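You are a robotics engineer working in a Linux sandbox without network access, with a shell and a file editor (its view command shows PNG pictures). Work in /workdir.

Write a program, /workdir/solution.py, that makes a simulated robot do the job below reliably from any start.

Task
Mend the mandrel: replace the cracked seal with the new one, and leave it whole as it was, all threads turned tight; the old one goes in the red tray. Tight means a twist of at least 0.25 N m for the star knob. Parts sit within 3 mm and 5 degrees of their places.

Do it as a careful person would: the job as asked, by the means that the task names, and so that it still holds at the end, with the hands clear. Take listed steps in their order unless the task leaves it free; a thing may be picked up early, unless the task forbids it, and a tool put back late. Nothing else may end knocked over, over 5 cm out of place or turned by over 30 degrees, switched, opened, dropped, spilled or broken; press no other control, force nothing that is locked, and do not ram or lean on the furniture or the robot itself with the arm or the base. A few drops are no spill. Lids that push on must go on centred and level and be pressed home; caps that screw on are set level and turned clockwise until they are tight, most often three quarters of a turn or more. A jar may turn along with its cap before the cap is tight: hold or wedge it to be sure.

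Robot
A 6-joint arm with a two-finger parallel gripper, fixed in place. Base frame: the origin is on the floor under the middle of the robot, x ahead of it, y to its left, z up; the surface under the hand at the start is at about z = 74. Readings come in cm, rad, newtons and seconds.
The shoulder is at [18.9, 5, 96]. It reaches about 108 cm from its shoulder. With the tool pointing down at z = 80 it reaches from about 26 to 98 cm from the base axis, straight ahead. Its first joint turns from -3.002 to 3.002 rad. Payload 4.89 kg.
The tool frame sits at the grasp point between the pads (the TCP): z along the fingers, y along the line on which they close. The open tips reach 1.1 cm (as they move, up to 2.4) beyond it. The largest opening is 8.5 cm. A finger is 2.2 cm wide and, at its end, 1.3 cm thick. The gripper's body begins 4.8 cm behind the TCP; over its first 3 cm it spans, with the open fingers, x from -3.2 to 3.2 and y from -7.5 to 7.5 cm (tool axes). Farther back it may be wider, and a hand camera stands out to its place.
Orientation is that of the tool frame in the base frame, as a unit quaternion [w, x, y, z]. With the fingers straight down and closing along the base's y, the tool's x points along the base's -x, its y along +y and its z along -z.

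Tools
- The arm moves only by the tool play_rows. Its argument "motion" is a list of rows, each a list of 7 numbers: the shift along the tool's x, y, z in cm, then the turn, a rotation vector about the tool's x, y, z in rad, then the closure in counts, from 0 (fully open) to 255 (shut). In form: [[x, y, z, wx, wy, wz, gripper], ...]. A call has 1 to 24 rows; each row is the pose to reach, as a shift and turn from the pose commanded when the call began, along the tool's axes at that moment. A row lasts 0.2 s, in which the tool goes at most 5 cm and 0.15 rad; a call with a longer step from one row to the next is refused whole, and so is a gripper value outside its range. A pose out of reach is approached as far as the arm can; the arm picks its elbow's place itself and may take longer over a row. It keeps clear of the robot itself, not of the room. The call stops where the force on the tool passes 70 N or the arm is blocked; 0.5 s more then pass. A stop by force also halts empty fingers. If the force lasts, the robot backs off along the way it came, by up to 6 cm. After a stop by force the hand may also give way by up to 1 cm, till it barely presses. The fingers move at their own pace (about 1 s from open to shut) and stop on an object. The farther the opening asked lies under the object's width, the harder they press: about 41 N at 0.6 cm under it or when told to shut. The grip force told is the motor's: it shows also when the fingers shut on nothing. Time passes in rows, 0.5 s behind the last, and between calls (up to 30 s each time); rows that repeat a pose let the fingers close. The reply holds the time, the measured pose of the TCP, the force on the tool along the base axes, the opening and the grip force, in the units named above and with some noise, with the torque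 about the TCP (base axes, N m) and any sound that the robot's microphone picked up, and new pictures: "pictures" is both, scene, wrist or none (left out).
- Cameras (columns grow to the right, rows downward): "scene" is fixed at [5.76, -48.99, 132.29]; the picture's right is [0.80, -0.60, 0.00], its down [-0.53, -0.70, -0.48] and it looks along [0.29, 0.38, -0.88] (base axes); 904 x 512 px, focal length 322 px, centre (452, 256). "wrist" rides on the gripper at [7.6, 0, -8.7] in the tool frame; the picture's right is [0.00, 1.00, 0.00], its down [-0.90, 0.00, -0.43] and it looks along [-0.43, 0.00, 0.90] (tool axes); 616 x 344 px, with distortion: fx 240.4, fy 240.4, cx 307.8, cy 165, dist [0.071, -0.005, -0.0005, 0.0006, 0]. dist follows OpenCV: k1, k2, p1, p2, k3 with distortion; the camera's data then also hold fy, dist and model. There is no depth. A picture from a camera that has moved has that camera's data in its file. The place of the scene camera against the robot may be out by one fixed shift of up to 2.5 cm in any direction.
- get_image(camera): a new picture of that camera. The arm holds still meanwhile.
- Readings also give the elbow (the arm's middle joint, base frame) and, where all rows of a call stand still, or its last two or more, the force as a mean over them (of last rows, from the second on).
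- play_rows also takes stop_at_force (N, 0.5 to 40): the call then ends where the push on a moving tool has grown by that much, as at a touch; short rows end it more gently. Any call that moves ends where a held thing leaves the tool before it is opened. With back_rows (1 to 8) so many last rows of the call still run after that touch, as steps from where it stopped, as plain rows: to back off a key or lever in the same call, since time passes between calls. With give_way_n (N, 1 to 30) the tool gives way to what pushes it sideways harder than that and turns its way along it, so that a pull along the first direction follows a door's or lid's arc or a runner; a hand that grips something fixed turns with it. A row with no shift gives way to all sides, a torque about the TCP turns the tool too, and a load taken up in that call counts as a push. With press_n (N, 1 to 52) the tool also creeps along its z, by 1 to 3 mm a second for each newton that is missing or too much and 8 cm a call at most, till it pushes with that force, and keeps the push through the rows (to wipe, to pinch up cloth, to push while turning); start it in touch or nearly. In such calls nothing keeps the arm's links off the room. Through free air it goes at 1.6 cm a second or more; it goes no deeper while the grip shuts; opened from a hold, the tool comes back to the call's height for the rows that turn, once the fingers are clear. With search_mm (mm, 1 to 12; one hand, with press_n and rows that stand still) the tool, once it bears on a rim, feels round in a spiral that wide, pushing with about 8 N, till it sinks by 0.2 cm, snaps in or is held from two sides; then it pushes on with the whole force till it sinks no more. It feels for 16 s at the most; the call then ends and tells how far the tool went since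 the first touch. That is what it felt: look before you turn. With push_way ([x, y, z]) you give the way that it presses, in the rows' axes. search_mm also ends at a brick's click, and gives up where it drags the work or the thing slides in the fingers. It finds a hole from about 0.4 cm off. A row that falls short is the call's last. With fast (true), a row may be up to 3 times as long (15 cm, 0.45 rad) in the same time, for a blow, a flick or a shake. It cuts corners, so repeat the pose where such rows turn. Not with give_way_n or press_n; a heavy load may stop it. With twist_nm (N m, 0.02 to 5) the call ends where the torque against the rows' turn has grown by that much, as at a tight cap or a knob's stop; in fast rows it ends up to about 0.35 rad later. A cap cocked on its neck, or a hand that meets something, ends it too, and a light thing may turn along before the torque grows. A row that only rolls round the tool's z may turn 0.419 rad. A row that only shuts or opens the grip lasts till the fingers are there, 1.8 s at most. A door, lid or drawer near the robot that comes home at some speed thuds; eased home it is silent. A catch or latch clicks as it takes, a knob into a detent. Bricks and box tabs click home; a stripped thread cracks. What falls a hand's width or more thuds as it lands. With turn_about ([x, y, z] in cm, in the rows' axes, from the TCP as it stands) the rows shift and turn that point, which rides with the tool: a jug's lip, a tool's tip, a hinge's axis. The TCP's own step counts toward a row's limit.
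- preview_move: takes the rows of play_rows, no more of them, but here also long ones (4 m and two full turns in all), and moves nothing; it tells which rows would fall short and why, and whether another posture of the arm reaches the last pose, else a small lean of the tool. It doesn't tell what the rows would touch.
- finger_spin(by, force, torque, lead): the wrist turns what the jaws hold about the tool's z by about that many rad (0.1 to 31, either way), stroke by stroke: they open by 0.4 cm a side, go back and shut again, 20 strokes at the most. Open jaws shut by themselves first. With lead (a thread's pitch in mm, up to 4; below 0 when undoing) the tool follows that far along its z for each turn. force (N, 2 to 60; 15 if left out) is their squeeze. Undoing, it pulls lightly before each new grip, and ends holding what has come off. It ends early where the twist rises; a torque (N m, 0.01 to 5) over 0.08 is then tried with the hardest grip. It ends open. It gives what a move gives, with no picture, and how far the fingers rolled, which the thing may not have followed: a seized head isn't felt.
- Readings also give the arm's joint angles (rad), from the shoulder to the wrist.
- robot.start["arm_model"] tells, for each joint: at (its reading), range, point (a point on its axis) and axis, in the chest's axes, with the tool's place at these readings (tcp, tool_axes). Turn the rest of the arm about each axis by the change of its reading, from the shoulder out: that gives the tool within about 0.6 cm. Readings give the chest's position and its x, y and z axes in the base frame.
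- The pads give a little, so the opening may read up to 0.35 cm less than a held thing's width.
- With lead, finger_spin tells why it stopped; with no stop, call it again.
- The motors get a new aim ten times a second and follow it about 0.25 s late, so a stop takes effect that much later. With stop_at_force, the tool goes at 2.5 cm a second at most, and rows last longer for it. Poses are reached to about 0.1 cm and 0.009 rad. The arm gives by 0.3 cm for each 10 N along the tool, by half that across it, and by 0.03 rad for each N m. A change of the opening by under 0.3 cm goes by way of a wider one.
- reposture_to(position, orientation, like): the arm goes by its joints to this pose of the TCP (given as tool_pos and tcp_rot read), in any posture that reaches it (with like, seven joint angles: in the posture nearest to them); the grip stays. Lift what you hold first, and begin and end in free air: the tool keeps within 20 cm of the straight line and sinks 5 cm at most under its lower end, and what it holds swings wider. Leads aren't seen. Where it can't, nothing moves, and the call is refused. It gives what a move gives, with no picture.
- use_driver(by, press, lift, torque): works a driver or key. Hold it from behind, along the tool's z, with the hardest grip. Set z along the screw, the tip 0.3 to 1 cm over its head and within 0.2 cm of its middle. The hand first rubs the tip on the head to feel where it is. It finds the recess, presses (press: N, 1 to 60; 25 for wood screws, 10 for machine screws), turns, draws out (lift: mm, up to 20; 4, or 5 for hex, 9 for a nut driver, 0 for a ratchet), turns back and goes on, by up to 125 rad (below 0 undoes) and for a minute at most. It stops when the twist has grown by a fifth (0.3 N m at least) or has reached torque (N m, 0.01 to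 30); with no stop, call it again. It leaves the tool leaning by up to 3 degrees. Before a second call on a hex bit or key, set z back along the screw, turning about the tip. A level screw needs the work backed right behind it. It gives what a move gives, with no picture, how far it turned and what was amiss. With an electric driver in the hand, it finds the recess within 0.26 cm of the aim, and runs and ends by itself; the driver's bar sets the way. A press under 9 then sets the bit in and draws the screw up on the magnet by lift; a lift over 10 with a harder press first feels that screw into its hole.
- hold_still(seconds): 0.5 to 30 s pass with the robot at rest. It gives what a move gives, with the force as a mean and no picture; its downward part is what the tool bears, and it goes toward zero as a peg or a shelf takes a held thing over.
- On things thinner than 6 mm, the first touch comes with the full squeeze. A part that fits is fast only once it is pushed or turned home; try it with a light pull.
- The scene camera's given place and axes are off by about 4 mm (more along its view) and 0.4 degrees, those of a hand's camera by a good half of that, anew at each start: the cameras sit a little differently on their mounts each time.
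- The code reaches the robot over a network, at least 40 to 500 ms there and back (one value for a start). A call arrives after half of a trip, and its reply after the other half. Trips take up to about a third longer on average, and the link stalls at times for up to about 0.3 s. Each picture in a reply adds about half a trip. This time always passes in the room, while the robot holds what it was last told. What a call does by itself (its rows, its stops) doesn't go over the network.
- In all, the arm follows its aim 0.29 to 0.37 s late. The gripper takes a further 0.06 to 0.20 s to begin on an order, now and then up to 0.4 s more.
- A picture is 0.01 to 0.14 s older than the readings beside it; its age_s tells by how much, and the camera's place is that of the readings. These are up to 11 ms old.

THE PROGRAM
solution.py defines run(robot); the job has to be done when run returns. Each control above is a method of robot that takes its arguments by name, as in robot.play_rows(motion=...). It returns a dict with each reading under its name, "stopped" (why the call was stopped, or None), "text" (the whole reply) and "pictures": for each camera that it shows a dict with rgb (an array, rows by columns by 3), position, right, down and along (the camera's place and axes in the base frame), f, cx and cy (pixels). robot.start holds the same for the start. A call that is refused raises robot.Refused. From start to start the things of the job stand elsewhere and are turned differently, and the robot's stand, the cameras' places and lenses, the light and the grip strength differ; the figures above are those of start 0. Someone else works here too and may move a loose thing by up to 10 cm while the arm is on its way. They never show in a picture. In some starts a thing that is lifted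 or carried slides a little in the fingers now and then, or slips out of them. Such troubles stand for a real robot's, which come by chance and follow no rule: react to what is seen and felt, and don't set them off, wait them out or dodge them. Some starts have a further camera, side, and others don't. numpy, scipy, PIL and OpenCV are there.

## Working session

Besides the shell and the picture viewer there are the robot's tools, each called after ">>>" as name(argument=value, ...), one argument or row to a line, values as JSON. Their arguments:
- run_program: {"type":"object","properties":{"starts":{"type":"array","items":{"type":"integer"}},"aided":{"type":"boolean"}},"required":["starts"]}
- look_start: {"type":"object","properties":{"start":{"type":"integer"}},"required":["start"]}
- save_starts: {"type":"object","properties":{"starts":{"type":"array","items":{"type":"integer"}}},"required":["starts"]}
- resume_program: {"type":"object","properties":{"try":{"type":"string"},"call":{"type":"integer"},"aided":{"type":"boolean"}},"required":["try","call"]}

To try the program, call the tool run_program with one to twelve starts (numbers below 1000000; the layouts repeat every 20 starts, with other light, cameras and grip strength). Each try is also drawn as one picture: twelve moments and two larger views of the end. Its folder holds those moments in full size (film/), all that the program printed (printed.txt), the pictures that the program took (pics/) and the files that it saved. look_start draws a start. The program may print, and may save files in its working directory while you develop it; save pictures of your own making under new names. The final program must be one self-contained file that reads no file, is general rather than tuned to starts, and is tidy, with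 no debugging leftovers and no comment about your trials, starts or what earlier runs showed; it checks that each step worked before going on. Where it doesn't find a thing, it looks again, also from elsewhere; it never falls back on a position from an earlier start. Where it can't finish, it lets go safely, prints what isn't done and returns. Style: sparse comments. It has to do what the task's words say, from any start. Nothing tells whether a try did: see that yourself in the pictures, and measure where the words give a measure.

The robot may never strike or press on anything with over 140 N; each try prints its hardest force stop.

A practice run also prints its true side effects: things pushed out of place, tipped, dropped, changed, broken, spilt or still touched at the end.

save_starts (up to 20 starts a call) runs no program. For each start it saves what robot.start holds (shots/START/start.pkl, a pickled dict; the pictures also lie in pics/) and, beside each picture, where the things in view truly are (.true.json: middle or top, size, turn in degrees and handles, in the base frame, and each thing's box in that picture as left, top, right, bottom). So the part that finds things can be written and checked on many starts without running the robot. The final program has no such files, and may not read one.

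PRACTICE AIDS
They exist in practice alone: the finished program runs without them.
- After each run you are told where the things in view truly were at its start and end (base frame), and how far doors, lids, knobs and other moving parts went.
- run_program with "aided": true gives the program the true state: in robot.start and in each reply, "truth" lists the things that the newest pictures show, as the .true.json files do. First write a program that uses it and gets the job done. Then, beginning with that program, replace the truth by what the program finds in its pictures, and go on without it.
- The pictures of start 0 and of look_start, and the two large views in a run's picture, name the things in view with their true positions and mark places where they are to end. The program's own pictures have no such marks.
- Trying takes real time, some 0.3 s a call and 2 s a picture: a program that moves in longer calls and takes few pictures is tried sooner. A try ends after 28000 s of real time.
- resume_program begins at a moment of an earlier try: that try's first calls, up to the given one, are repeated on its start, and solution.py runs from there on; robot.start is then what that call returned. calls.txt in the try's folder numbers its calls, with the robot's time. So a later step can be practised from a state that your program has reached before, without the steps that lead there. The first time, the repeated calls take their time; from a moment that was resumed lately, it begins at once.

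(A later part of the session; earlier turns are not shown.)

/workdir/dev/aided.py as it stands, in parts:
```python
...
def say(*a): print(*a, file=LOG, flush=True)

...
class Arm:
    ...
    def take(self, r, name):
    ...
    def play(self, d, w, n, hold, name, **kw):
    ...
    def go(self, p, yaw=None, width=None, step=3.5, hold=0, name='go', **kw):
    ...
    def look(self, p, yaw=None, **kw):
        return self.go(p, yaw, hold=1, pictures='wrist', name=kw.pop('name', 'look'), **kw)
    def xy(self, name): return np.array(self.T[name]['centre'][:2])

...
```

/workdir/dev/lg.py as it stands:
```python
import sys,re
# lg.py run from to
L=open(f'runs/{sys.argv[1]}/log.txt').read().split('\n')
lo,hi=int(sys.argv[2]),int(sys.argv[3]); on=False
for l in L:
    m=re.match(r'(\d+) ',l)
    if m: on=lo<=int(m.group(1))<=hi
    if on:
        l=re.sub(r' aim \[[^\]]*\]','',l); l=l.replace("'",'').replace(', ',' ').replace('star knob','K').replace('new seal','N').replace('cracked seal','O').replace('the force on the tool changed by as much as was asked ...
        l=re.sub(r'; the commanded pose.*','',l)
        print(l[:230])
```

```bash
cd /workdir; python3 dev/lg.py 009_start4 69 140 | grep -v ' T \[' | grep -v fingers | cut -c1-170 | awk 'NR<14 || NR>26 || NR%2==0'; for s in 0 1 3 7 8 9 10 11; do grep -B1 -A4 -E 'twist|torque' runs/009_start$s/log.txt | grep roll | sed -E "s/.*p \[[^,]*,[^,]*, ([0-9.]+)\] yaw ([-0-9.]+).*M \[[^,]*,[^,]*,([^]]*)\].*/z\1 y\2 M\3/" | tr '\n' ';'; echo; done; grep -h -o "stopped.*twist.*" runs/009_start4/log.txt;  grep -h -o "stopped.*torque.*" runs/009_start4/log.txt
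```

```text
69 new held t 167.0 p [45.21 -51.24 85.41] yaw 90.0 F [0.7 -0.1 -0.6] M [-0.01 0.0 0.04] w 5.13 26.9 
70 new held t 168.5 p [44.88 -50.92 84.05] yaw 90.0 F [0.8 0.1 0.5] M [-0.02 0.03 -0.02] w 5.13 27.8 
71 touch t 173.9 p [44.87 -51.04 79.87] yaw 90.0 F [2.7 -2.7 -0.6] M [-0.01 0.0 0.01] w 5.13 27.3 ["stopped in row 23: FORCE"]
73 new on t 177.4 p [44.68 -50.87 87.05] yaw 90.0 F [0.8 0.0 0.3] M [-0.01 0.04 0.01] w 6.48 0.0 
74 knob parked t 179.5 p [44.87 -39.36 88.06] yaw 90.0 F [0.3 0.0 -0.2] M [-0.02 -0.01 -0.02] w 8.48 0.0 
75 knob parked t 181.2 p [45.02 -39.45 83.28] yaw 90.0 F [-0.3 0.1 -1.2] M [-0.02 0.04 -0.01] w 6.47 0.0 
76 knob parked t 183.1 p [45.13 -39.61 77.34] yaw 90.0 F [0.5 0.0 0.0] M [0.02 -0.01 0.0] w 6.47 0.0 
78 knob held t 187.6 p [45.14 -39.56 85.94] yaw 90.0 F [0.1 0.6 0.0] M [-0.01 0.02 -0.02] w 4.17 27.3 
79 knob held t 189.7 p [45.07 -50.95 85.8] yaw 90.0 F [0.5 -0.2 -1.1] M [0.02 0.02 0.02] w 4.17 27.8 
80 knob held t 191.2 p [44.91 -51.06 85.27] yaw 90.0 F [0.1 0.2 -0.9] M [0.0 -0.03 -0.01] w 4.17 27.8 
81 touch t 194.5 p [44.88 -51.07 83.82] yaw 90.0 F [-0.3 -0.4 0.6] M [-0.02 -0.02 -0.05] w 4.17 27.1 ["stopped in row 12: FORCE"]
82 knob set t 195.9 p [44.88 -51.07 83.82] yaw 90.0 F [1.31 1.33 0.21] M [0.02 0.01 -0.02] w 4.17 27.7 
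83 roll t 199.2 p [44.95 -51.04 83.86] yaw -30.0 F [-1.9 3.2 -2.3] M [-0.06 -0.02 0.05] w 4.17 27.4 
85 roll t 203.9 p [45.18 -51.09 84.0] yaw 210.0 F [0.0 -0.2 -0.1] M [0.01 -0.01 -0.03] w 5.55 0.0 
88 roll t 210.6 p [45.03 -50.97 83.86] yaw -30.0 F [-0.1 -0.1 3.1] M [0.05 0.02 0.03] w 4.14 27.8 
92 roll t 219.8 p [45.0 -50.99 83.64] yaw -30.0 F [3.3 -4.8 0.2] M [0.05 0.02 0.03] w 4.16 28.2 
96 roll t 230.4 p [45.04 -51.08 83.47] yaw -30.0 F [4.1 -0.8 -0.7] M [0.03 0.04 0.04] w 4.16 27.9 
100 roll t 241.0 p [44.99 -50.99 83.51] yaw -30.0 F [2.2 -2.7 0.2] M [0.02 -0.01 0.05] w 4.17 28.0 
104 roll t 251.1 p [45.03 -50.89 83.47] yaw -30.0 F [1.0 -2.9 1.7] M [-0.01 0.02 0.05] w 4.16 28.0 
108 roll t 261.3 p [44.97 -51.15 83.24] yaw -30.0 F [-1.2 -1.6 -0.9] M [0.04 -0.01 0.04] w 4.15 28.0 
110 roll t 266.1 p [44.94 -51.04 83.35] yaw 210.0 F [0.3 -0.4 -0.4] M [-0.03 -0.02 0.03] w 5.58 0.0 
112 roll t 273.1 p [45.06 -51.06 83.27] yaw 90.0 F [-1.1 -3.6 0.9] M [0.19 -0.35 0.02] w 4.13 27.7 
113 roll t 277.6 p [45.0 -50.89 83.26] yaw -30.0 F [-0.3 -0.3 -0.2] M [-0.05 -0.3 -0.01] w 4.13 27.6 
115 roll t 282.1 p [44.98 -50.97 83.23] yaw 210.0 F [-0.5 1.1 -0.4] M [0.0 0.0 0.01] w 5.59 0.1 
117 roll t 288.9 p [44.98 -50.95 83.08] yaw 90.0 F [3.5 3.3 2.4] M [-0.1 -0.02 0.06] w 4.17 27.0 
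118 roll t 293.5 p [45.04 -50.99 83.18] yaw -30.0 F [1.6 -2.8 2.1] M [0.02 -0.39 0.0] w 4.17 27.3 
120 roll t 298.7 p [44.91 -50.95 83.15] yaw 210.0 F [0.0 0.5 0.4] M [0.02 -0.02 0.04] w 5.53 0.2 
122 roll t 305.4 p [44.92 -50.99 83.13] yaw 90.0 F [0.7 1.2 1.1] M [0.13 -0.23 0.14] w 4.17 27.6 
123 roll t 306.9 p [44.92 -50.99 83.12] yaw 80.3 F [-1.0 1.9 2.4] M [0.37 -0.12 -0.37] w 4.17 27.5 [stopped in row 3: the torque grew by the amount asked
124 roll t 308.5 p [44.92 -50.99 83.12] yaw 78.6 F [-0.25 -0.28 0.48] M [0.21 -0.18 0.27] w 4.17 27.3 
125 roll t 310.0 p [44.92 -50.99 83.11] yaw 76.9 F [-0.14 -0.33 0.33] M [0.31 0.28 0.21] w 4.17 27.2 
126 roll t 311.6 p [44.92 -50.99 83.11] yaw 75.2 F [-0.45 -0.21 0.58] M [-0.02 -0.04 0.46] w 4.17 27.4 
127 roll t 313.2 p [44.92 -50.99 83.11] yaw 73.5 F [-0.5 -0.32 0.62] M [-0.19 -0.09 0.52] w 4.17 27.7 
129 end t 316.3 p [45.02 -50.79 87.17] yaw 90.2 F [0.7 -0.7 -0.2] M [0.0 -0.01 0.0] w 6.43 0.0 
130 end t 318.4 p [45.34 -51.0 100.09] yaw 90.2 F [0.4 -0.4 0.3] M [0.0 -0.03 0.0] w 6.43 0.1 

z82.64 y90.0 M 0.09;z82.64 y82.3 M -0.29;z82.64 y80.6 M 0.29;z82.64 y78.9 M 0.3;z82.64 y77.1 M 0.31;z82.64 y75.4 M 0.53;
z82.69 y90.0 M 0.03;z82.69 y82.6 M -0.27;z82.69 y80.9 M 0.22;z82.69 y79.2 M 0.27;z82.69 y77.5 M 0.31;z82.69 y75.7 M 0.41;
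z83.06 y90.0 M 0.1;z83.06 y82.6 M -0.3;z83.06 y80.9 M 0.23;z83.06 y79.2 M 0.37;z83.06 y77.5 M 0.21;z83.06 y75.7 M 0.45;
z83.54 y202.5 M -0.39;z83.54 y200.8 M 0.26;z83.53 y199.0 M 0.36;z83.52 y197.3 M 0.49;z83.51 y195.6 M 0.36;
z82.75 y90.0 M 0.14;z82.75 y79.4 M -0.36;z82.75 y77.7 M 0.35;z82.75 y76.0 M 0.38;z82.75 y74.3 M 0.47;z82.72 y72.6 M 0.65;
z83.21 y202.7 M -0.28;z83.21 y201.0 M 0.32;z83.21 y199.3 M 0.24;z83.21 y197.6 M 0.33;z83.2 y195.9 M 0.34;
z83.06 y201.1 M -0.33;z83.06 y199.4 M 0.26;z83.06 y197.7 M 0.35;z83.05 y195.9 M 0.36;z83.05 y194.2 M 0.37;
z82.84 y90.0 M 0.13;z82.83 y82.3 M -0.32;z82.83 y80.6 M 0.11;z82.83 y78.9 M 0.28;z82.83 y77.1 M 0.31;z82.83 y75.4 M 0.42;
stopped in row 3: the torque grew by the amount asked; the commanded pose is now the measured one']
```

```bash
cd /workdir; python3 dev/lg.py 009_start1 69 81 | grep -v ' T \[' | cut -c1-100; python3 - <<'E'
s=open('dev/aided.py').read().split('def job(a):')[0]
open('dev/lib.py','w').write(s)
E
cat > dev/e6.py <<'E'
def job(a):
    a.grip = 255
    k = np.array([35, -56.])
    a.look([*k, 85], H)
    name = 'new seal' if a.r['grip_width'] > 4.8 else 'star knob'
    top, low = (83.6, 79) if name == 'new seal' else (85.3, 82.5)
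    for d in ([.1, 0], [.2, 0], [.3, 0], [.4, 0], [0, .15], [0, .25], [0, .35], [0, -.5]):
        a.look([*a.aim[:2], top], H)
        e = a.xy(name) - k
        a.look([*(a.aim[:2] - e + d), top], H)
        say('OFFSET', d)
        a.go([*a.aim[:2], low], step=0.22, stop_at_force=8, name='touch', pictures='wrist')
        a.play(np.zeros(3), np.zeros(3), 1, 1, 'after', pictures='wrist')
        if np.linalg.norm(d) > 0.29:
            r = a.robot.play_rows(motion=[[0, 0, 0, 0, 0, 0, 255]] * 3, press_n=8, search_mm=6, pictures='wrist')
            a.aim = np.array(r['tool_pos']); a.take(r, 'search')
        a.go([*a.aim[:2], top], step=0.5)
E
cat dev/lib.py dev/e6.py > solution.py
```

```text
69 new held t 141.0 p [34.89 -55.91 84.91] yaw 90.0 F [-0.4 0.0 -0.4] M [0.01 0.0 -0.03] w 5.13 39.3
70 new held t 142.1 p [34.92 -55.9 83.78] yaw 90.0 F [0.3 -0.3 -0.2] M [-0.03 0.0 0.0] w 5.13 39.5 
71 touch t 147.0 p [35.12 -56.14 80.17] yaw 90.0 F [0.1 1.0 0.1] M [-0.02 0.02 -0.02] w 5.13 38.3 ["
72 fingers t 148.3 p [34.94 -56.1 80.04] yaw 90.0 F [0.08 0.36 -0.05] M [0.0 -0.01 -0.04] w 6.58 0.0
73 new on t 149.6 p [35.02 -56.02 86.8] yaw 90.0 F [0.4 0.4 0.6] M [0.02 0.0 0.02] w 6.58 0.0 
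74 knob parked t 151.3 p [35.04 -44.29 88.04] yaw 90.0 F [0.2 0.3 0.0] M [0.03 0.01 0.0] w 8.49 0.1 
75 knob parked t 152.6 p [35.01 -44.69 83.0] yaw 90.0 F [0.6 0.4 -0.3] M [-0.02 0.0 -0.02] w 6.49 0.
76 knob parked t 154.1 p [34.98 -44.72 77.44] yaw 90.0 F [0.4 -0.7 0.4] M [-0.01 0.01 0.0] w 6.49 0.
77 fingers t 156.2 p [34.99 -44.72 77.47] yaw 90.0 F [-0.11 -0.01 0.12] M [0.01 0.06 0.0] w 4.11 38.
78 knob held t 157.8 p [35.04 -44.75 85.88] yaw 90.0 F [-0.3 0.7 -1.9] M [-0.01 0.06 -0.04] w 4.11 3
79 knob held t 159.5 p [34.91 -55.92 85.96] yaw 90.0 F [-0.2 -0.1 -1.2] M [0.03 0.0 0.0] w 4.11 39.2
80 knob held t 160.6 p [35.08 -56.23 85.13] yaw 90.0 F [0.0 -1.0 -0.8] M [-0.04 0.0 0.01] w 4.11 38.
81 touch t 163.8 p [34.99 -56.09 83.58] yaw 90.0 F [0.5 -0.7 -0.5] M [0.01 0.0 0.0] w 4.11 39.2 ["st
```

>>> resume_program(
  try="009_start1",
  call=69,
  aided=true,
)

```text
start 1: the program ran to its end; ended at 257 s after 45 calls; force stops 0; side effects: sc seal is still touched; picture: runs/010_start1/film.png
truly, at the start (base frame, cm): new seal middle [39.4, -73.6, 74.9], turned -117.0 degrees; star knob middle [35.0, -56.0, 80.9], turned -180.0 degrees; cracked seal middle [35.0, -56.0, 78.3], turned -180.0 degrees; red tray top [14.2, -67.0, 74.4], turned -179.0 degrees; tray middle [14.2, -67.0, 75.7], turned -179.0 degrees
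truly, at the end (base frame, cm): new seal middle [35.0, -55.9, 82.1], turned -125.0 degrees; star knob middle [35.0, -44.6, 75.7], turned 60.0 degrees; cracked seal middle [14.2, -67.0, 75.3], turned -180.0 degrees; red tray top [14.2, -67.0, 74.4], turned -179.0 degrees; tray middle [14.2, -67.0, 75.7], turned -179.0 degrees; leaflet middle [51.7, -92.6, 87.3], turned -177.0 degrees
truly, parts that move: ball valve lever turns from 90 (shut) to 0 (open) degrees: 0 at the start, 0 to 0 on the way, 0 at the end
```

>>> resume_program(
  try="009_start1",
  call=79,
  aided=true,
)

```text
start 1: the program ran to its end; ended at 247 s after 45 calls; force stops 0; side effects: sc knob is still touched; picture: runs/011_start1/film.png
truly, at the start (base frame, cm): new seal middle [39.4, -73.6, 74.9], turned -117.0 degrees; star knob middle [35.0, -56.0, 80.9], turned -180.0 degrees; cracked seal middle [35.0, -56.0, 78.3], turned -180.0 degrees; red tray top [14.2, -67.0, 74.4], turned -179.0 degrees; tray middle [14.2, -67.0, 75.7], turned -179.0 degrees
truly, at the end (base frame, cm): new seal middle [35.0, -56.0, 78.6], turned -118.0 degrees; star knob middle [35.0, -56.0, 83.3], turned 60.0 degrees; cracked seal middle [14.2, -67.0, 75.3], turned -180.0 degrees; red tray top [14.2, -67.0, 74.4], turned -179.0 degrees; tray middle [14.2, -67.0, 75.7], turned -179.0 degrees; leaflet middle [51.7, -92.6, 87.3], turned -177.0 degrees
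```

```bash
cd /workdir; for r in 010_start1 011_start1; do grep -A6 OFFSET runs/$r/log.txt | grep -E 'OFFSET|touch|search|T \[' | sed -E "s/aim \[[^]]*\]//; s/\('cracked[^)]*\),?//; s/\('tray[^)]*\)//; s/M \[[^]]*\]//; s/the force on the tool changed.*/FORCE/" | awk -v r=$r '{ if ($1=="T") { if (r=="010_start1") sub(/\(.star knob[^)]*\)/,""); else sub(/\(.new seal[^)]*\)/,"") } print }' | uniq | cut -c1-330; done
```

```text
OFFSET [0.1, 0]
4 touch t 148.0  p [35.12, -55.97, 81.2] yaw 90.0 F [0.0, -0.5, -0.2]  w 5.14 38.4 ["stopped in row 14: FORCE
     T [('new seal', [35.1, -56.1, 79.7], -117.0, 4), ,  ]
OFFSET [0.2, 0]
9 touch t 157.5  p [35.02, -55.91, 80.0] yaw 90.0 F [0.0, 0.5, -1.0]  w 5.14 37.4 ["stopped in row 20: FORCE
     T [('new seal', [35.1, -56.0, 78.4], -117.0, 0), ,  ]
OFFSET [0.3, 0]
14 touch t 166.4  p [35.31, -55.9, 81.38] yaw 90.0 F [-0.8, -0.3, 0.0]  w 5.14 38.2 ["stopped in row 13: FORCE
     T [('new seal', [35.3, -56.0, 79.8], -117.0, 0), ,  ]
     T [('new seal', [35.3, -56.0, 79.8], -117.0, 1), ,  ]
16 search t 174.2  p [35.0, -55.99, 79.84] yaw 90.0 F [-2.47, 0.94, 5.73]  w 5.14 37.9 ['the tool went since the first touch: [-0.25, 0.0, -1.52]', 'stopped in row 3: it sank and bears again, or is held from two sides; the commanded pose is now the measured one']
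     T [('new seal', [35.0, -56.0, 78.3], -118.0, 0), ,  ]
OFFSET [0.4, 0]
20 touch t 181.9  p [35.5, -55.88, 81.5] yaw 90.0 F [-0.7, 1.3, 0.7]  w 5.14 37.7 ["stopped in row 13: FORCE
     T [('new seal', [35.5, -55.9, 79.9], -118.0, 0), ,  ]
22 search t 190.7  p [34.98, -56.06, 79.94] yaw 90.0 F [-0.55, 0.16, 5.96]  w 5.14 37.4 ['the tool went since the first touch: [-0.48, -0.09, -1.63]', 'stopped in row 3: it sank and bears again, or is held from two sides; the commanded pose is now the measured one']
     T [('new seal', [35.0, -56.0, 78.3], -120.0, 0), ,  ]
OFFSET [0, 0.15]
26 touch t 199.8  p [34.97, -55.92, 79.92] yaw 90.0 F [-0.4, 0.6, 1.5]  w 5.14 37.8 ["stopped in row 20: FORCE
     T [('new seal', [35.0, -56.0, 78.3], -120.0, 0), ,  ]
OFFSET [0, 0.25]
31 touch t 210.1  p [35.11, -55.91, 79.86] yaw 90.0 F [0.8, 0.1, 0.3]  w 5.14 37.8 ["stopped in row 21: FORCE
     T [('new seal', [35.0, -56.0, 78.3], -120.0, 0), ,  ]
     T [('new seal', [35.0, -55.9, 78.3], -120.0, 0), ,  ]
OFFSET [0, 0.35]
36 touch t 220.1  p [35.08, -55.97, 80.21] yaw 90.0 F [1.3, -4.3, -1.6]  w 5.09 36.5 ["stopped in row 19: FORCE
     T [('new seal', [35.0, -56.0, 78.6], -122.0, 7), ,  ]
     T [('new seal', [35.0, -56.0, 78.6], -122.0, 6), ,  ]
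38 search t 238.5  p [34.98, -55.9, 79.84] yaw 90.0 F [0.12, -1.37, 6.82]  w 5.09 36.8 ['the tool went since the first touch: [-0.02, 0.03, -0.36]']
     T [('new seal', [35.0, -55.9, 78.3], -124.0, 0), ,  ]
OFFSET [0, -0.5]
42 touch t 245.9  p [34.9, -56.36, 81.37] yaw 90.0 F [-0.4, 1.2, -0.7]  w 5.09 36.5 ["stopped in row 12: FORCE
     T [('new seal', [35.0, -56.5, 79.9], -124.0, 3), ,  ]
44 search t 254.9  p [34.98, -55.84, 79.81] yaw 90.0 F [-0.4, 1.48, 6.02]  w 5.09 36.6 ['the tool went since the first touch: [0.06, 0.53, -1.57]', 'stopped in row 3: it sank and bears again, or is held from two sides; the commanded pose is now the measured one']
     T [('new seal', [35.0, -56.0, 78.3], -125.0, 0), ,  ]
OFFSET [0.1, 0]
4 touch t 165.2  p [35.05, -55.96, 83.69] yaw 90.0 F [-2.5, 0.1, 1.0]  w 4.14 37.5 ["stopped in row 9: FORCE
     T [, ('star knob', [35.0, -56.0, 81.8], 60.0, 0),  ]
OFFSET [0.2, 0]
9 touch t 172.4  p [35.2, -56.02, 84.16] yaw 90.0 F [-4.2, 0.5, 1.8]  w 4.14 38.2 ["stopped in row 9: FORCE
     T [, ('star knob', [35.1, -56.0, 82.2], 60.0, 0),  ]
OFFSET [0.3, 0]
14 touch t 179.2  p [35.33, -55.97, 84.23] yaw 90.0 F [0.0, 0.0, -0.5]  w 4.14 38.2 ["stopped in row 8: FORCE
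     T [, ('star knob', [35.3, -56.0, 82.4], 60.0, 0),  ]
16 search t 186.4  p [35.16, -56.08, 83.83] yaw 90.0 F [-1.03, 0.73, 6.7]  w 4.14 38.1 ['the tool went since the first touch: [-0.26, -0.01, -0.5]', 'stopped in row 3: it sank and bears again, or is held from two sides; the commanded pose is now the measured one']
     T [, ('star knob', [35.0, -56.0, 81.8], 60.0, 0),  ]
OFFSET [0.4, 0]
20 touch t 192.0  p [35.5, -55.97, 84.34] yaw 90.0 F [0.2, 0.8, -0.3]  w 4.14 37.8 ["stopped in row 7: FORCE
     T [, ('star knob', [35.4, -55.9, 82.3], 60.0, 0),  ]
22 search t 202.2  p [34.98, -56.06, 83.83] yaw 90.0 F [0.01, 0.05, 6.77]  w 4.14 38.1 ['the tool went since the first touch: [-0.43, -0.06, -0.49]', 'stopped in row 3: it sank and bears again, or is held from two sides; the commanded pose is now the measured one']
     T [, ('star knob', [35.0, -56.0, 81.8], 60.0, 0),  ]
OFFSET [0, 0.15]
26 touch t 208.0  p [35.06, -55.96, 83.84] yaw 90.0 F [0.1, -0.7, 0.3]  w 4.14 38.4 ["stopped in row 8: FORCE
     T [, ('star knob', [35.0, -56.0, 81.8], 60.0, 0),  ]
OFFSET [0, 0.25]
31 touch t 215.1  p [34.91, -56.0, 83.94] yaw 90.0 F [4.5, -3.7, -1.2]  w 4.14 38.3 ["stopped in row 10: FORCE
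     T [, ('star knob', [35.0, -56.0, 81.8], 60.0, 0),  ]
OFFSET [0, 0.35]
36 touch t 221.8  p [35.0, -55.67, 84.41] yaw 90.0 F [0.7, -0.9, -0.4]  w 4.14 38.5 ["stopped in row 7: FORCE
     T [, ('star knob', [35.0, -55.6, 82.4], 60.0, 0),  ]
38 search t 230.7  p [34.92, -56.05, 83.89] yaw 90.0 F [-0.76, -0.85, 6.64]  w 4.14 38.4 ['the tool went since the first touch: [0.02, -0.35, -0.49]', 'stopped in row 3: it sank and bears again, or is held from two sides; the commanded pose is now the measured one']
     T [, ('star knob', [35.0, -56.0, 81.8], 60.0, 0),  ]
OFFSET [0, -0.5]
42 touch t 236.3  p [35.0, -56.61, 84.41] yaw 90.0 F [0.3, 0.2, -0.5]  w 4.14 38.3 ["stopped in row 8: FORCE
     T [, ('star knob', [35.0, -56.5, 82.3], 60.0, 0),  ]
44 search t 246.1  p [35.16, -56.1, 83.89] yaw 90.0 F [-0.81, 0.75, 6.73]  w 4.14 38.5 ['the tool went since the first touch: [-0.04, 0.5, -0.49]', 'stopped in row 3: it sank and bears again, or is held from two sides; the commanded pose is now the measured one']
     T [, ('star knob', [35.0, -56.0, 81.8], 60.0, 0),  ]
```

```bash
cd /workdir; ls; ls dev; cat dev/aided.py
```

```text
dev
pics
runs
shots
solution.py
start0
aided.py
base.py
campose.py
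e1.py
e2.py
e3.py
e4.py
e5.py
e6.py
ev.py
geo.py
geo2.py
lg.py
lib.py
m.png
mont.py
sheet.py
sheet0.png
sheet1.png
sheet2.png
sheet3.png
sheet4.png
z.png
zoom.py
import pickle
import numpy as np
import cv2
from scipy.spatial.transform import Rotation as Rot

LOG = open('log.txt', 'w')
def say(*a): print(*a, file=LOG, flush=True)

def down(yaw):
    c, s = np.cos(yaw), np.sin(yaw)
    return Rot.from_matrix(np.array([[c, s, 0], [s, -c, 0], [0, 0, -1.0]]))
def quat(q): return Rot.from_quat([q[1], q[2], q[3], q[0]])
def counts(w): return float(np.clip((8.53 - w) * 30, 0, 255))

class Arm:
    def __init__(self, robot):
        self.robot = robot; self.log = []; self.grip = 0; self.n = 1; self.T = {}
        r = robot.start
        self.aim, self.rot = np.array(r['tool_pos']), quat(r['tcp_rot'])
        self.take(r, 'start')
    def take(self, r, name):
        self.r = r; self.pos = np.array(r['tool_pos'])
        self.log.append((name, dict(r, cp=self.aim.copy(), cr=self.rot.as_matrix())))
        extra = [l for l in r['text'].split('\n') if not l.startswith(('chest', 'elbow', 'joint', 'time', 'tool', 'tcp', 'wrist', 'mean', 'ft_', 'grip'))]
        say(len(self.log) - 1, name, 't', r['time_s'], 'aim', np.round(self.aim, 2), 'p', r['tool_pos'], 'yaw %.1f' % np.degrees(self.yaw), 'F', r.get('mean force', r['wrist_force']), 'M', r['ft_torque'], 'w', r['grip_width'], r['grip_force'], extra or '')
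        if r.get('pictures'):
            for x in r.get('truth', []):
                self.T[x['name']] = x
            say('     T', [(x['name'], x['centre'], x['yaw'], x['tilt']) for x in r.get('truth', []) if x['name'] in ('star knob', 'new seal', 'cracked seal', 'tray')])
        return r
    @property
    def yaw(self):
        x = self.rot.apply([1, 0, 0]); return (np.arctan2(x[1], x[0]) + np.pi / 2) % (2 * np.pi) - np.pi / 2
    def play(self, d, w, n, hold, name, **kw):
        rows = [[float(v) for v in (*(d * k / n), *(w * k / n), self.grip)] for k in range(1, n + 1)]
        r = self.robot.play_rows(motion=rows + rows[-1:] * hold, **kw)
        part = 1.0
        if r['stopped']:
            if np.linalg.norm(w) > 0.05 and np.linalg.norm(d) < 0.3:
                a = (self.rot.inv() * quat(r['tcp_rot'])).as_rotvec()[2]
                a = (a * np.sign(w[2]) + 0.3) % (2 * np.pi) - 0.3
                part = a / abs(w[2])
            elif np.linalg.norm(d) > 0:
                part = self.rot.inv().apply(np.array(r['tool_pos']) - self.aim) @ d / (d @ d)
        self.aim = self.aim + self.rot.apply(d * part); self.rot = self.rot * Rot.from_rotvec(w * part)
        if not r['stopped'] and np.linalg.norm(d) > 2 and hold and np.linalg.norm(r['wrist_force']) < 3:
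            self.n = min(self.n + 1, 7)
            self.aim += (np.array(r['tool_pos']) - self.aim) / self.n
            self.rot = self.rot * Rot.from_rotvec((self.rot.inv() * quat(r['tcp_rot'])).as_rotvec() / self.n)
        return self.take(r, name)
    def go(self, p, yaw=None, width=None, step=3.5, hold=0, name='go', **kw):
        if width is not None: self.grip = counts(width)
        R = self.rot if yaw is None else down(yaw)
        d = self.rot.inv().apply(np.array(p) - self.aim); w = (self.rot.inv() * R).as_rotvec()
        n = int(max(1, np.ceil(np.linalg.norm(d) / step), np.ceil(np.linalg.norm(w) / 0.145)))
        if n + hold > 24:
            k = {a: b for a, b in kw.items() if a != 'pictures'}
            r = self.play(d * 20 / n, w * 20 / n, 20, 0, name, **k)
            return r if r['stopped'] else self.go(p, yaw, width, step, hold, name, **kw)
        return self.play(d, w, n, hold, name, **kw)
    def fingers(self, width, **kw):
        self.grip = counts(width)
        return self.play(np.zeros(3), np.zeros(3), 1, 0, 'fingers', **kw)
    def roll(self, ang, rate=0.4, pitch=0.15, hold=0, **kw):
        n = int(np.ceil(abs(ang) / rate))
        return self.play(np.array([0, 0, pitch * ang / 2 / np.pi]), np.array([0, 0, ang]), n, hold, 'roll', **kw)
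    def look(self, p, yaw=None, **kw):
        return self.go(p, yaw, hold=1, pictures='wrist', name=kw.pop('name', 'look'), **kw)
    def xy(self, name): return np.array(self.T[name]['centre'][:2])

H = np.pi / 2
def run(robot):
    a = Arm(robot)
    try:
        job(a)
    finally:
        pickle.dump(a.log, open('log.pkl', 'wb'))

def job(a):
    k = a.xy('star knob'); S = np.radians(240)
    a.go([*a.aim[:2], max(a.aim[2], 104)])
    a.look([*k, 104], H, name='survey')
    a.look([*k, 90], H + S / 2, name='calib')
    a.look([*k, 86], H, name='calib')
    a.look([*k, 90], H - S / 2, name='calib')
    a.go([*k, 82.7], H - S / 2, width=5.8, step=2, hold=1, name='atknob', pictures='wrist')
    for i in range(14):
        a.fingers(0)
        a.roll(-S)
        z = a.aim[2]
        if i >= 6:
            r = a.go(a.aim + [0, 0, 0.6], step=0.1, stop_at_force=7, name='pull', hold=1)
            if not r['stopped']: break
            a.go([*a.aim[:2], z])
        a.fingers(5.6)
        a.roll(S, pitch=0)
    undone = i + 1
    a.go(a.aim + [0, 0, 2], step=1)
    a.roll(S / 2, pitch=0)
    a.look([*k, 87], H, name='knob held')
    cands = [k + d for d in ([0, 11.5], [-9, 11], [9, 11], [13, 0], [13, 7])]
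    park = max(cands, key=lambda c: min(12, np.linalg.norm(c - a.xy('new seal')), np.linalg.norm(c - a.xy('tray')) - 6))
    a.look([*park, 87], H, name='knob held')
    a.look([*park, 79], H, name='knob held')
    a.go([*park, 76.5], step=0.2, stop_at_force=5, name='touch')
    a.fingers(6.5, pictures='wrist')
    a.look([*park, 87], H, name='knob parked')
    a.look([*k, 87], H, width=7, name='old on')
    a.look([*k, 79.8], H, step=2, name='old on')
    a.fingers(0, pictures='wrist')
    a.go([*k, 84.5], step=0.5, stop_at_force=20, name='lift')
    a.look([*k, 85], H, name='old held')
    t = a.xy('tray')
    a.look([*t, 85], H, name='old held')
    t = a.xy('tray')
    a.look([*t, 79], H, name='old held')
    a.go([*t, 75.5], step=0.2, stop_at_force=5, name='touch')
    a.fingers(6.5)
    a.look([*t, 88], H, name='old in tray')
    a.look([*a.xy('new seal'), 90], H, width=8.5, name='new seal')
    for i in range(3):
        s = a.xy('new seal')
        a.look([*s, 82], H, width=7.2, name='new seal')
        if np.linalg.norm(s - a.xy('new seal')) < 0.3: break
        a.go([*s, 88])
        a.go([*a.xy('new seal'), 88])
    a.look([*s, 76.5], H, step=2, name='new seal')
    a.fingers(0, pictures='wrist')
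    a.look([*s, 85], H, name='new held')
    a.look([*k, 85], H, name='new held')
    if a.r['grip_width'] < 3: return
    e = a.xy('new seal') - k
    a.look([*(a.aim[:2] - e), 83.8], H, name='new held')
    a.go([*a.aim[:2], 79], step=0.2, stop_at_force=8, name='touch')
    a.fingers(6.5, pictures='wrist')
    a.look([*k, 87], H, name='new on')
    a.look([*park, 88], H, width=8.5, name='knob parked')
    for i in range(3):
        s = a.xy('star knob')
        ky = np.radians(a.T['star knob']['yaw']) + H
        y = H + (ky - H + np.pi / 6) % (np.pi / 3) - np.pi / 6
        a.look([*s, 83], y, width=6.5, name='knob parked')
        if np.linalg.norm(s - a.xy('star knob')) < 0.3: break
        a.go([*s, 88])
        a.go([*a.xy('star knob'), 88])
    a.look([*s, 77.5], y, step=2, name='knob parked')
    a.fingers(0, pictures='wrist')
    a.look([*s, 86], y, name='knob held')
    a.look([*k, 86], H, name='knob held')
    if a.r['grip_width'] < 3: return
    e = a.xy('star knob') - k
    a.look([*(a.aim[:2] - e), 85.2], H, name='knob held')
    a.go([*a.aim[:2], 82.5], step=0.15, stop_at_force=5, name='touch')
    a.look(a.aim, name='knob set')
    a.roll(S / 2, rate=0.2)
    for i in range(16):
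        a.fingers(5.6)
        a.roll(-S, pitch=0)
        if i == 0: a.go([*k, a.aim[2]], H + S / 2, name='centre')
        a.fingers(0, **({'pictures': 'wrist'} if i % 3 == 0 else {}))
        fast = i < undone - 3
        r = a.roll(S, rate=0.4, twist_nm=0.3) if fast else a.roll(S / 2, rate=0.12, twist_nm=0.3)
        if not fast and not r['stopped']: r = a.roll(S / 2, rate=0.12, twist_nm=0.3)
        if r['stopped']: break
    for i in range(4):
        a.roll(0.03, hold=2)
    a.fingers(6.5)
    a.look([*k, 87], H, name='end')
    a.look([*k, 100], H, name='end')
```

```bash
cd /workdir; cat dev/geo.py dev/geo2.py dev/mont.py dev/lg.py dev/ev.py; nproc; free -g; python3 -c "import cv2,scipy,numpy,sys;print(cv2.__version__,scipy.__version__,numpy.__version__,sys.version)"
```

```text
import pickle, numpy as np, cv2, sys
from scipy.spatial.transform import Rotation as Rot
from scipy.optimize import least_squares
np.set_printoptions(precision=3,suppress=True,linewidth=200)
def proj(p,X,pos=None,R=None):
    pos=p['position'] if pos is None else pos
    R=np.array([p['right'],p['down'],p['along']]) if R is None else R
    c=(X-pos)@R.T; x,y=c[:,0]/c[:,2],c[:,1]/c[:,2]
    k1,k2,p1,p2,k3=p['dist']; r=x*x+y*y; g=1+r*(k1+r*(k2+r*k3))
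    return np.c_[p['f']*(x*g+2*p1*x*y+p2*(r+2*x*x))+p['cx'],p['fy']*(y*g+p1*(r+2*y*y)+2*p2*x*y)+p['cy']]
def spots(p,guess):
    g=p['rgb'][:,:,2].astype(np.float32)
    out=[]
    for u,v in guess:
        u0,v0=int(u),int(v); r=16
        if not(r<u0<616-r and r<v0<344-r): out.append([np.nan]*2); continue
        w=cv2.GaussianBlur(g[v0-r:v0+r,u0-r:u0+r],(0,0),0.7)
        lo=np.median(w[r-2:r+2,r-2:r+2]); hi=np.median(w)
        m=(w<lo+0.4*(hi-lo)).astype(np.uint8)
        n,l,st,c=cv2.connectedComponentsWithStats(m)
        i=l[r,r]
        if i==0 or st[i,0]==0 or st[i,1]==0 or st[i,0]+st[i,2]==2*r or st[i,1]+st[i,3]==2*r or st[i,4]<0.7*st[i,2]*st[i,3]: out.append([np.nan]*2); continue
        out.append(c[i]+[u0-r,v0-r])
    return np.array(out)
S=np.array([[1,1],[1,-1],[-1,-1],[-1,1]])
def model(a,b,z,c=(35,-51)): return np.c_[c+S*[a,b],np.full(4,z)]
obs=[]
for f in sys.argv[1:]:
    for n,r in pickle.load(open(f,'rb')):
        if 'wrist' in r.get('pictures',{}) and 'tool_pos' in r:
            p=r['pictures']['wrist']; o=spots(p,proj(p,model(4.6,3.6,76)))
            if np.isfinite(o[:,0]).sum()>=2: obs.append((r,p,o))
print(len(obs))
def res(x,mode,split=False):
    out=[]
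    for r,p,o in obs:
        q=r['tcp_rot'];T=Rot.from_quat(q[1:]+q[:1])
        R0=np.array([p['right'],p['down'],p['along']])
        if mode=='cam': pos=p['position']; R=R0
        else:
            pos=r['tool_pos']+T.apply([7.56,0,-8.8]); R=T.apply(np.array([[0,1,0],[-0.9027,0,-0.4303],[-0.4303,0,0.9027]]))
        if mode=='both': pos=(pos+p['position'])/2; R=(R+R0)/2
        pos=pos+T.apply(x[3:6]); R=Rot.from_rotvec(x[6:9]).as_matrix()@R
        d=(proj(p,model(*x[:3]),pos,R)-o)
        out.append(np.nan_to_num(d).ravel())
    return out if split else np.concatenate(out)
for mode in ('cam','tool','both'):
    s=least_squares(res,[4.6,3.6,76,0,0,0,0,0,0],args=(mode,),loss='soft_l1')
    print(mode,s.x,np.sqrt(np.mean(s.fun[s.fun!=0]**2)))
for d in res(s.x,'tool',True): print(d)
exec(open('dev/geo.py').read().split('obs=[]')[0])
def spots(p,guess):
    g=p['rgb'][:,:,2].astype(np.float32)
    out=[]
    for u,v in guess:
        r=12; u0,v0=int(round(u)),int(round(v))
        w=cv2.GaussianBlur(g[v0-r:v0+r+1,u0-r:u0+r+1],(0,0),0.7)
        w=cv2.resize(w,None,fx=5,fy=5,interpolation=cv2.INTER_CUBIC); R=5*r+2
        b=cv2.GaussianBlur(w,(0,0),10)[R-25:R+25,R-25:R+25]; j,i=np.unravel_index(b.argmin(),b.shape); j+=R-25;i+=R-25
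        lo=w[j,i]; hi=np.median(w)
        m=(w<lo+0.45*(hi-lo)).astype(np.uint8)
        n,l,st,c=cv2.connectedComponentsWithStats(m)
        i=l[j,i]
        if i==0 or st[i,0]==0 or st[i,1]==0 or st[i,0]+st[i,2]==len(w) or st[i,1]+st[i,3]==len(w) or st[i,4]<0.72*st[i,2]*st[i,3]: out.append([np.nan]*2); continue
        out.append((c[i]-R)/5+[u0,v0])
    return np.array(out)
for f in sys.argv[1:]:
    obs=[]
    L=pickle.load(open(f,'rb'))
    k=np.array([x for x in L[0][1]['truth'] if x['name']=='star knob'][0]['centre'][:2])
    for n,r in L[1:]:
        if 'wrist' in r.get('pictures',{}) and 'tool_pos' in r:
            p=r['pictures']['wrist']; o=spots(p,proj(p,model(4.9,3.9,76.2,k)))
            if np.isfinite(o[:,0]).sum()>=2: obs.append((r,p,o))
    print(f,len(obs),sum(np.isfinite(o[2]).sum() for o in obs)/2)
    A=np.array([[0,1,0],[-0.9027,0,-0.4303],[-0.4303,0,0.9027]])
    def res(x,w,wr,split=False):
        out=[]
        for r,p,o in obs:
            q=r['tcp_rot'];T=Rot.from_quat(q[1:]+q[:1]); C=Rot.from_matrix(r['cr'])
            R=wr[0]*np.array([p['right'],p['down'],p['along']])+wr[1]*T.apply(A)+wr[2]*C.apply(A)
            pos=w[0]*p['position']+w[1]*(r['tool_pos']+T.apply([7.56,0,-8.8]))+w[2]*(r['cp']+C.apply([7.56,0,-8.8]))
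            pos=pos+T.apply([x[3],x[4],0]); R=Rot.from_rotvec(x[5:8]).as_matrix()@R
            d=(proj(p,model(*x[:3],k+x[8:10]),pos,R)-o)
            out.append(np.nan_to_num(d).ravel())
        return out if split else np.concatenate(out)
    for w,wr in [((1,0,0),(1,0,0)),((0,1,0),(0,1,0)),((0,0,1),(0,0,1)),((0,0,1),(.5,.5,0)),((.5,.5,0),(.5,.5,0)),((1/3,1/3,1/3),(.5,.5,0)),((.2,.2,.6),(.4,.4,.2))]:
        s=least_squares(res,[4.9,3.9,76.2,0,0,0,0,0,0,0],args=(w,wr),loss='soft_l1')
        print(np.round(w,1),np.round(wr,1),s.x,round(np.sqrt(np.mean(s.fun[s.fun!=0]**2)),2))
import sys, cv2, numpy as np, os
# usage: mont.py out cols scale files...
out, cols, sc = sys.argv[1], int(sys.argv[2]), float(sys.argv[3])
ims=[]
for f in sys.argv[4:]:
    im=cv2.imread(f)
    if ims: im=cv2.resize(im,ims[0].shape[1::-1],interpolation=cv2.INTER_CUBIC)
    else: im=cv2.resize(im,None,fx=sc,fy=sc,interpolation=cv2.INTER_CUBIC)
    cv2.putText(im,f.replace('runs/','').replace('pics/','')[-28:],(4,14),0,0.45,(0,255,255),1)
    ims.append(im)
while len(ims)%cols: ims.append(np.zeros_like(ims[0]))
cv2.imwrite(out,np.vstack([np.hstack(ims[i:i+cols]) for i in range(0,len(ims),cols)]))
import sys,re
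# lg.py run from to
L=open(f'runs/{sys.argv[1]}/log.txt').read().split('\n')
lo,hi=int(sys.argv[2]),int(sys.argv[3]); on=False
for l in L:
    m=re.match(r'(\d+) ',l)
    if m: on=lo<=int(m.group(1))<=hi
    if on:
        l=re.sub(r' aim \[[^\]]*\]','',l); l=l.replace("'",'').replace(', ',' ').replace('star knob','K').replace('new seal','N').replace('cracked seal','O').replace('the force on the tool changed by as much as was asked; the commanded pose now lies on the rows line as far along as the tool got','FORCE')
        l=re.sub(r'; the commanded pose.*','',l)
        print(l[:230])
import pickle,sys,numpy as np
np.set_printoptions(precision=2,suppress=True,linewidth=200)
for f in sys.argv[1:]:
    L=pickle.load(open(f+'/log.pkl','rb'))
    print('==',f,'pulls',sum(n=='pull' for n,r in L),'grip',max(r['grip_force'] for n,r in L), 'lat', round(min(b[1]['time_s']-a[1]['time_s'] for a,b in zip(L,L[1:])),2))
    prev={};pw=0
    for i,(n,r) in enumerate(L):
        if not r.get('pictures'): continue
        for x in r['truth']:
            nm=x['name']
            if nm not in('star knob','new seal','cracked seal','tray'): continue
            c=np.array(x['centre']); rel=np.array(r['cr']).T@(c-r['cp']); ty=np.degrees(np.arctan2(r['cr'][1,0],r['cr'][0,0]))
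            held=r['grip_force']>10 and r['grip_width']>3 and np.linalg.norm(rel[:2])<1.5 and 0<rel[2]<3.2
            if nm in prev:
                pc,prel,ph,px,pty=prev[nm]
                dy=(x['yaw']-ty-px['yaw']+pty+180)%360-180
                if held and ph and (np.linalg.norm(rel-prel)>0.25 or abs(dy)>2 or abs(x['tilt']-px['tilt'])>1): print('  ',i,n,nm,'slid',rel-prel,'yaw',round(dy),'tilt',x['tilt'],'w',pw,r['grip_width'])
                if not held and not ph and np.linalg.norm(c-pc)>0.2 and i>6 and not (nm=='star knob' and np.linalg.norm((c-pc)[:2])<0.2): print('  ',i,n,nm,'moved',pc,c,x['yaw'],x['tilt'])
            prev[nm]=(c,rel,held,x,ty)
        pw=r['grip_width']
    for i,(n,r) in enumerate(L):
        if r['stopped'] and 'left' in r['stopped'] or 'sound' in r['text'] or 'heard' in r['text']: print('  ',i,n,r['stopped'],[l for l in r['text'].split('\n') if 'sound' in l or 'heard' in l])
2
               total        used        free      shared  buff/cache   available
Mem:               3           0           3           0           0           3
Swap:              0           0           0
4.12.0 1.16.1 2.3.5 3.13.15 (main, Aug  5 2026, 12:25:43) [GCC 15.3.0]
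```

```bash
cd /workdir; ls runs/009_start1 runs/009_start1/pics | head -80; cat shots/0/pics/000_scene.true.json | head -c 3000
```

```text
runs/009_start1:
calls.txt
film
film.png
log.pkl
log.txt
pics
printed.txt
solution.py

runs/009_start1/pics:
000_scene.json
000_scene.png
000_wrist.json
000_wrist.png
002_wrist.json
002_wrist.png
003_wrist.json
003_wrist.png
005_wrist.json
005_wrist.png
006_wrist.json
006_wrist.png
008_wrist.json
008_wrist.png
063_wrist.json
063_wrist.png
064_wrist.json
064_wrist.png
065_wrist.json
065_wrist.png
068_wrist.json
068_wrist.png
069_wrist.json
069_wrist.png
070_wrist.json
070_wrist.png
072_wrist.json
072_wrist.png
073_wrist.json
073_wrist.png
076_wrist.json
076_wrist.png
077_wrist.json
077_wrist.png
078_wrist.json
078_wrist.png
082_wrist.json
082_wrist.png
083_wrist.json
083_wrist.png
084_wrist.json
084_wrist.png
086_wrist.json
086_wrist.png
087_wrist.json
087_wrist.png
088_wrist.json
088_wrist.png
089_wrist.json
089_wrist.png
091_wrist.json
091_wrist.png
093_wrist.json
093_wrist.png
094_wrist.json
094_wrist.png
096_wrist.json
096_wrist.png
097_wrist.json
097_wrist.png
098_wrist.json
098_wrist.png
099_wrist.json
099_wrist.png
100_wrist.json
100_wrist.png
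102_wrist.json
102_wrist.png
103_wrist.json
{"time_s": 0.0, "things": [{"name": "new seal", "centre": [53.7, -58.7, 74.9], "size": [5.2, 5.2, 1.8], "yaw": -89.0, "tilt": 0, "foot_top_z": [74.0, 75.8], "box": [664, 280, 696, 307]}, {"name": "star knob", "centre": [35.0, -51.0, 80.9], "size": [4.4, 4.5, 3.5], "yaw": -180.0, "tilt": 0, "foot_top_z": [79.2, 82.7], "box": [581, 293, 615, 324]}, {"name": "cracked seal", "centre": [35.0, -51.0, 78.3], "size": [5.2, 5.2, 1.8], "yaw": -180.0, "tilt": 0, "foot_top_z": [77.4, 79.2], "box": [575, 298, 608, 329]}, {"name": "red tray", "top": [12.3, -51.7, 74.4], "size": [14.4, 10.4], "yaw": -151.0}, {"name": "tray", "centre": [12.3, -51.7, 75.7], "size": [15.0, 11.0, 3.5], "yaw": -151.0, "tilt": 0, "foot_top_z": [74.0, 77.5], "box": [447, 345, 542, 467]}]}
```

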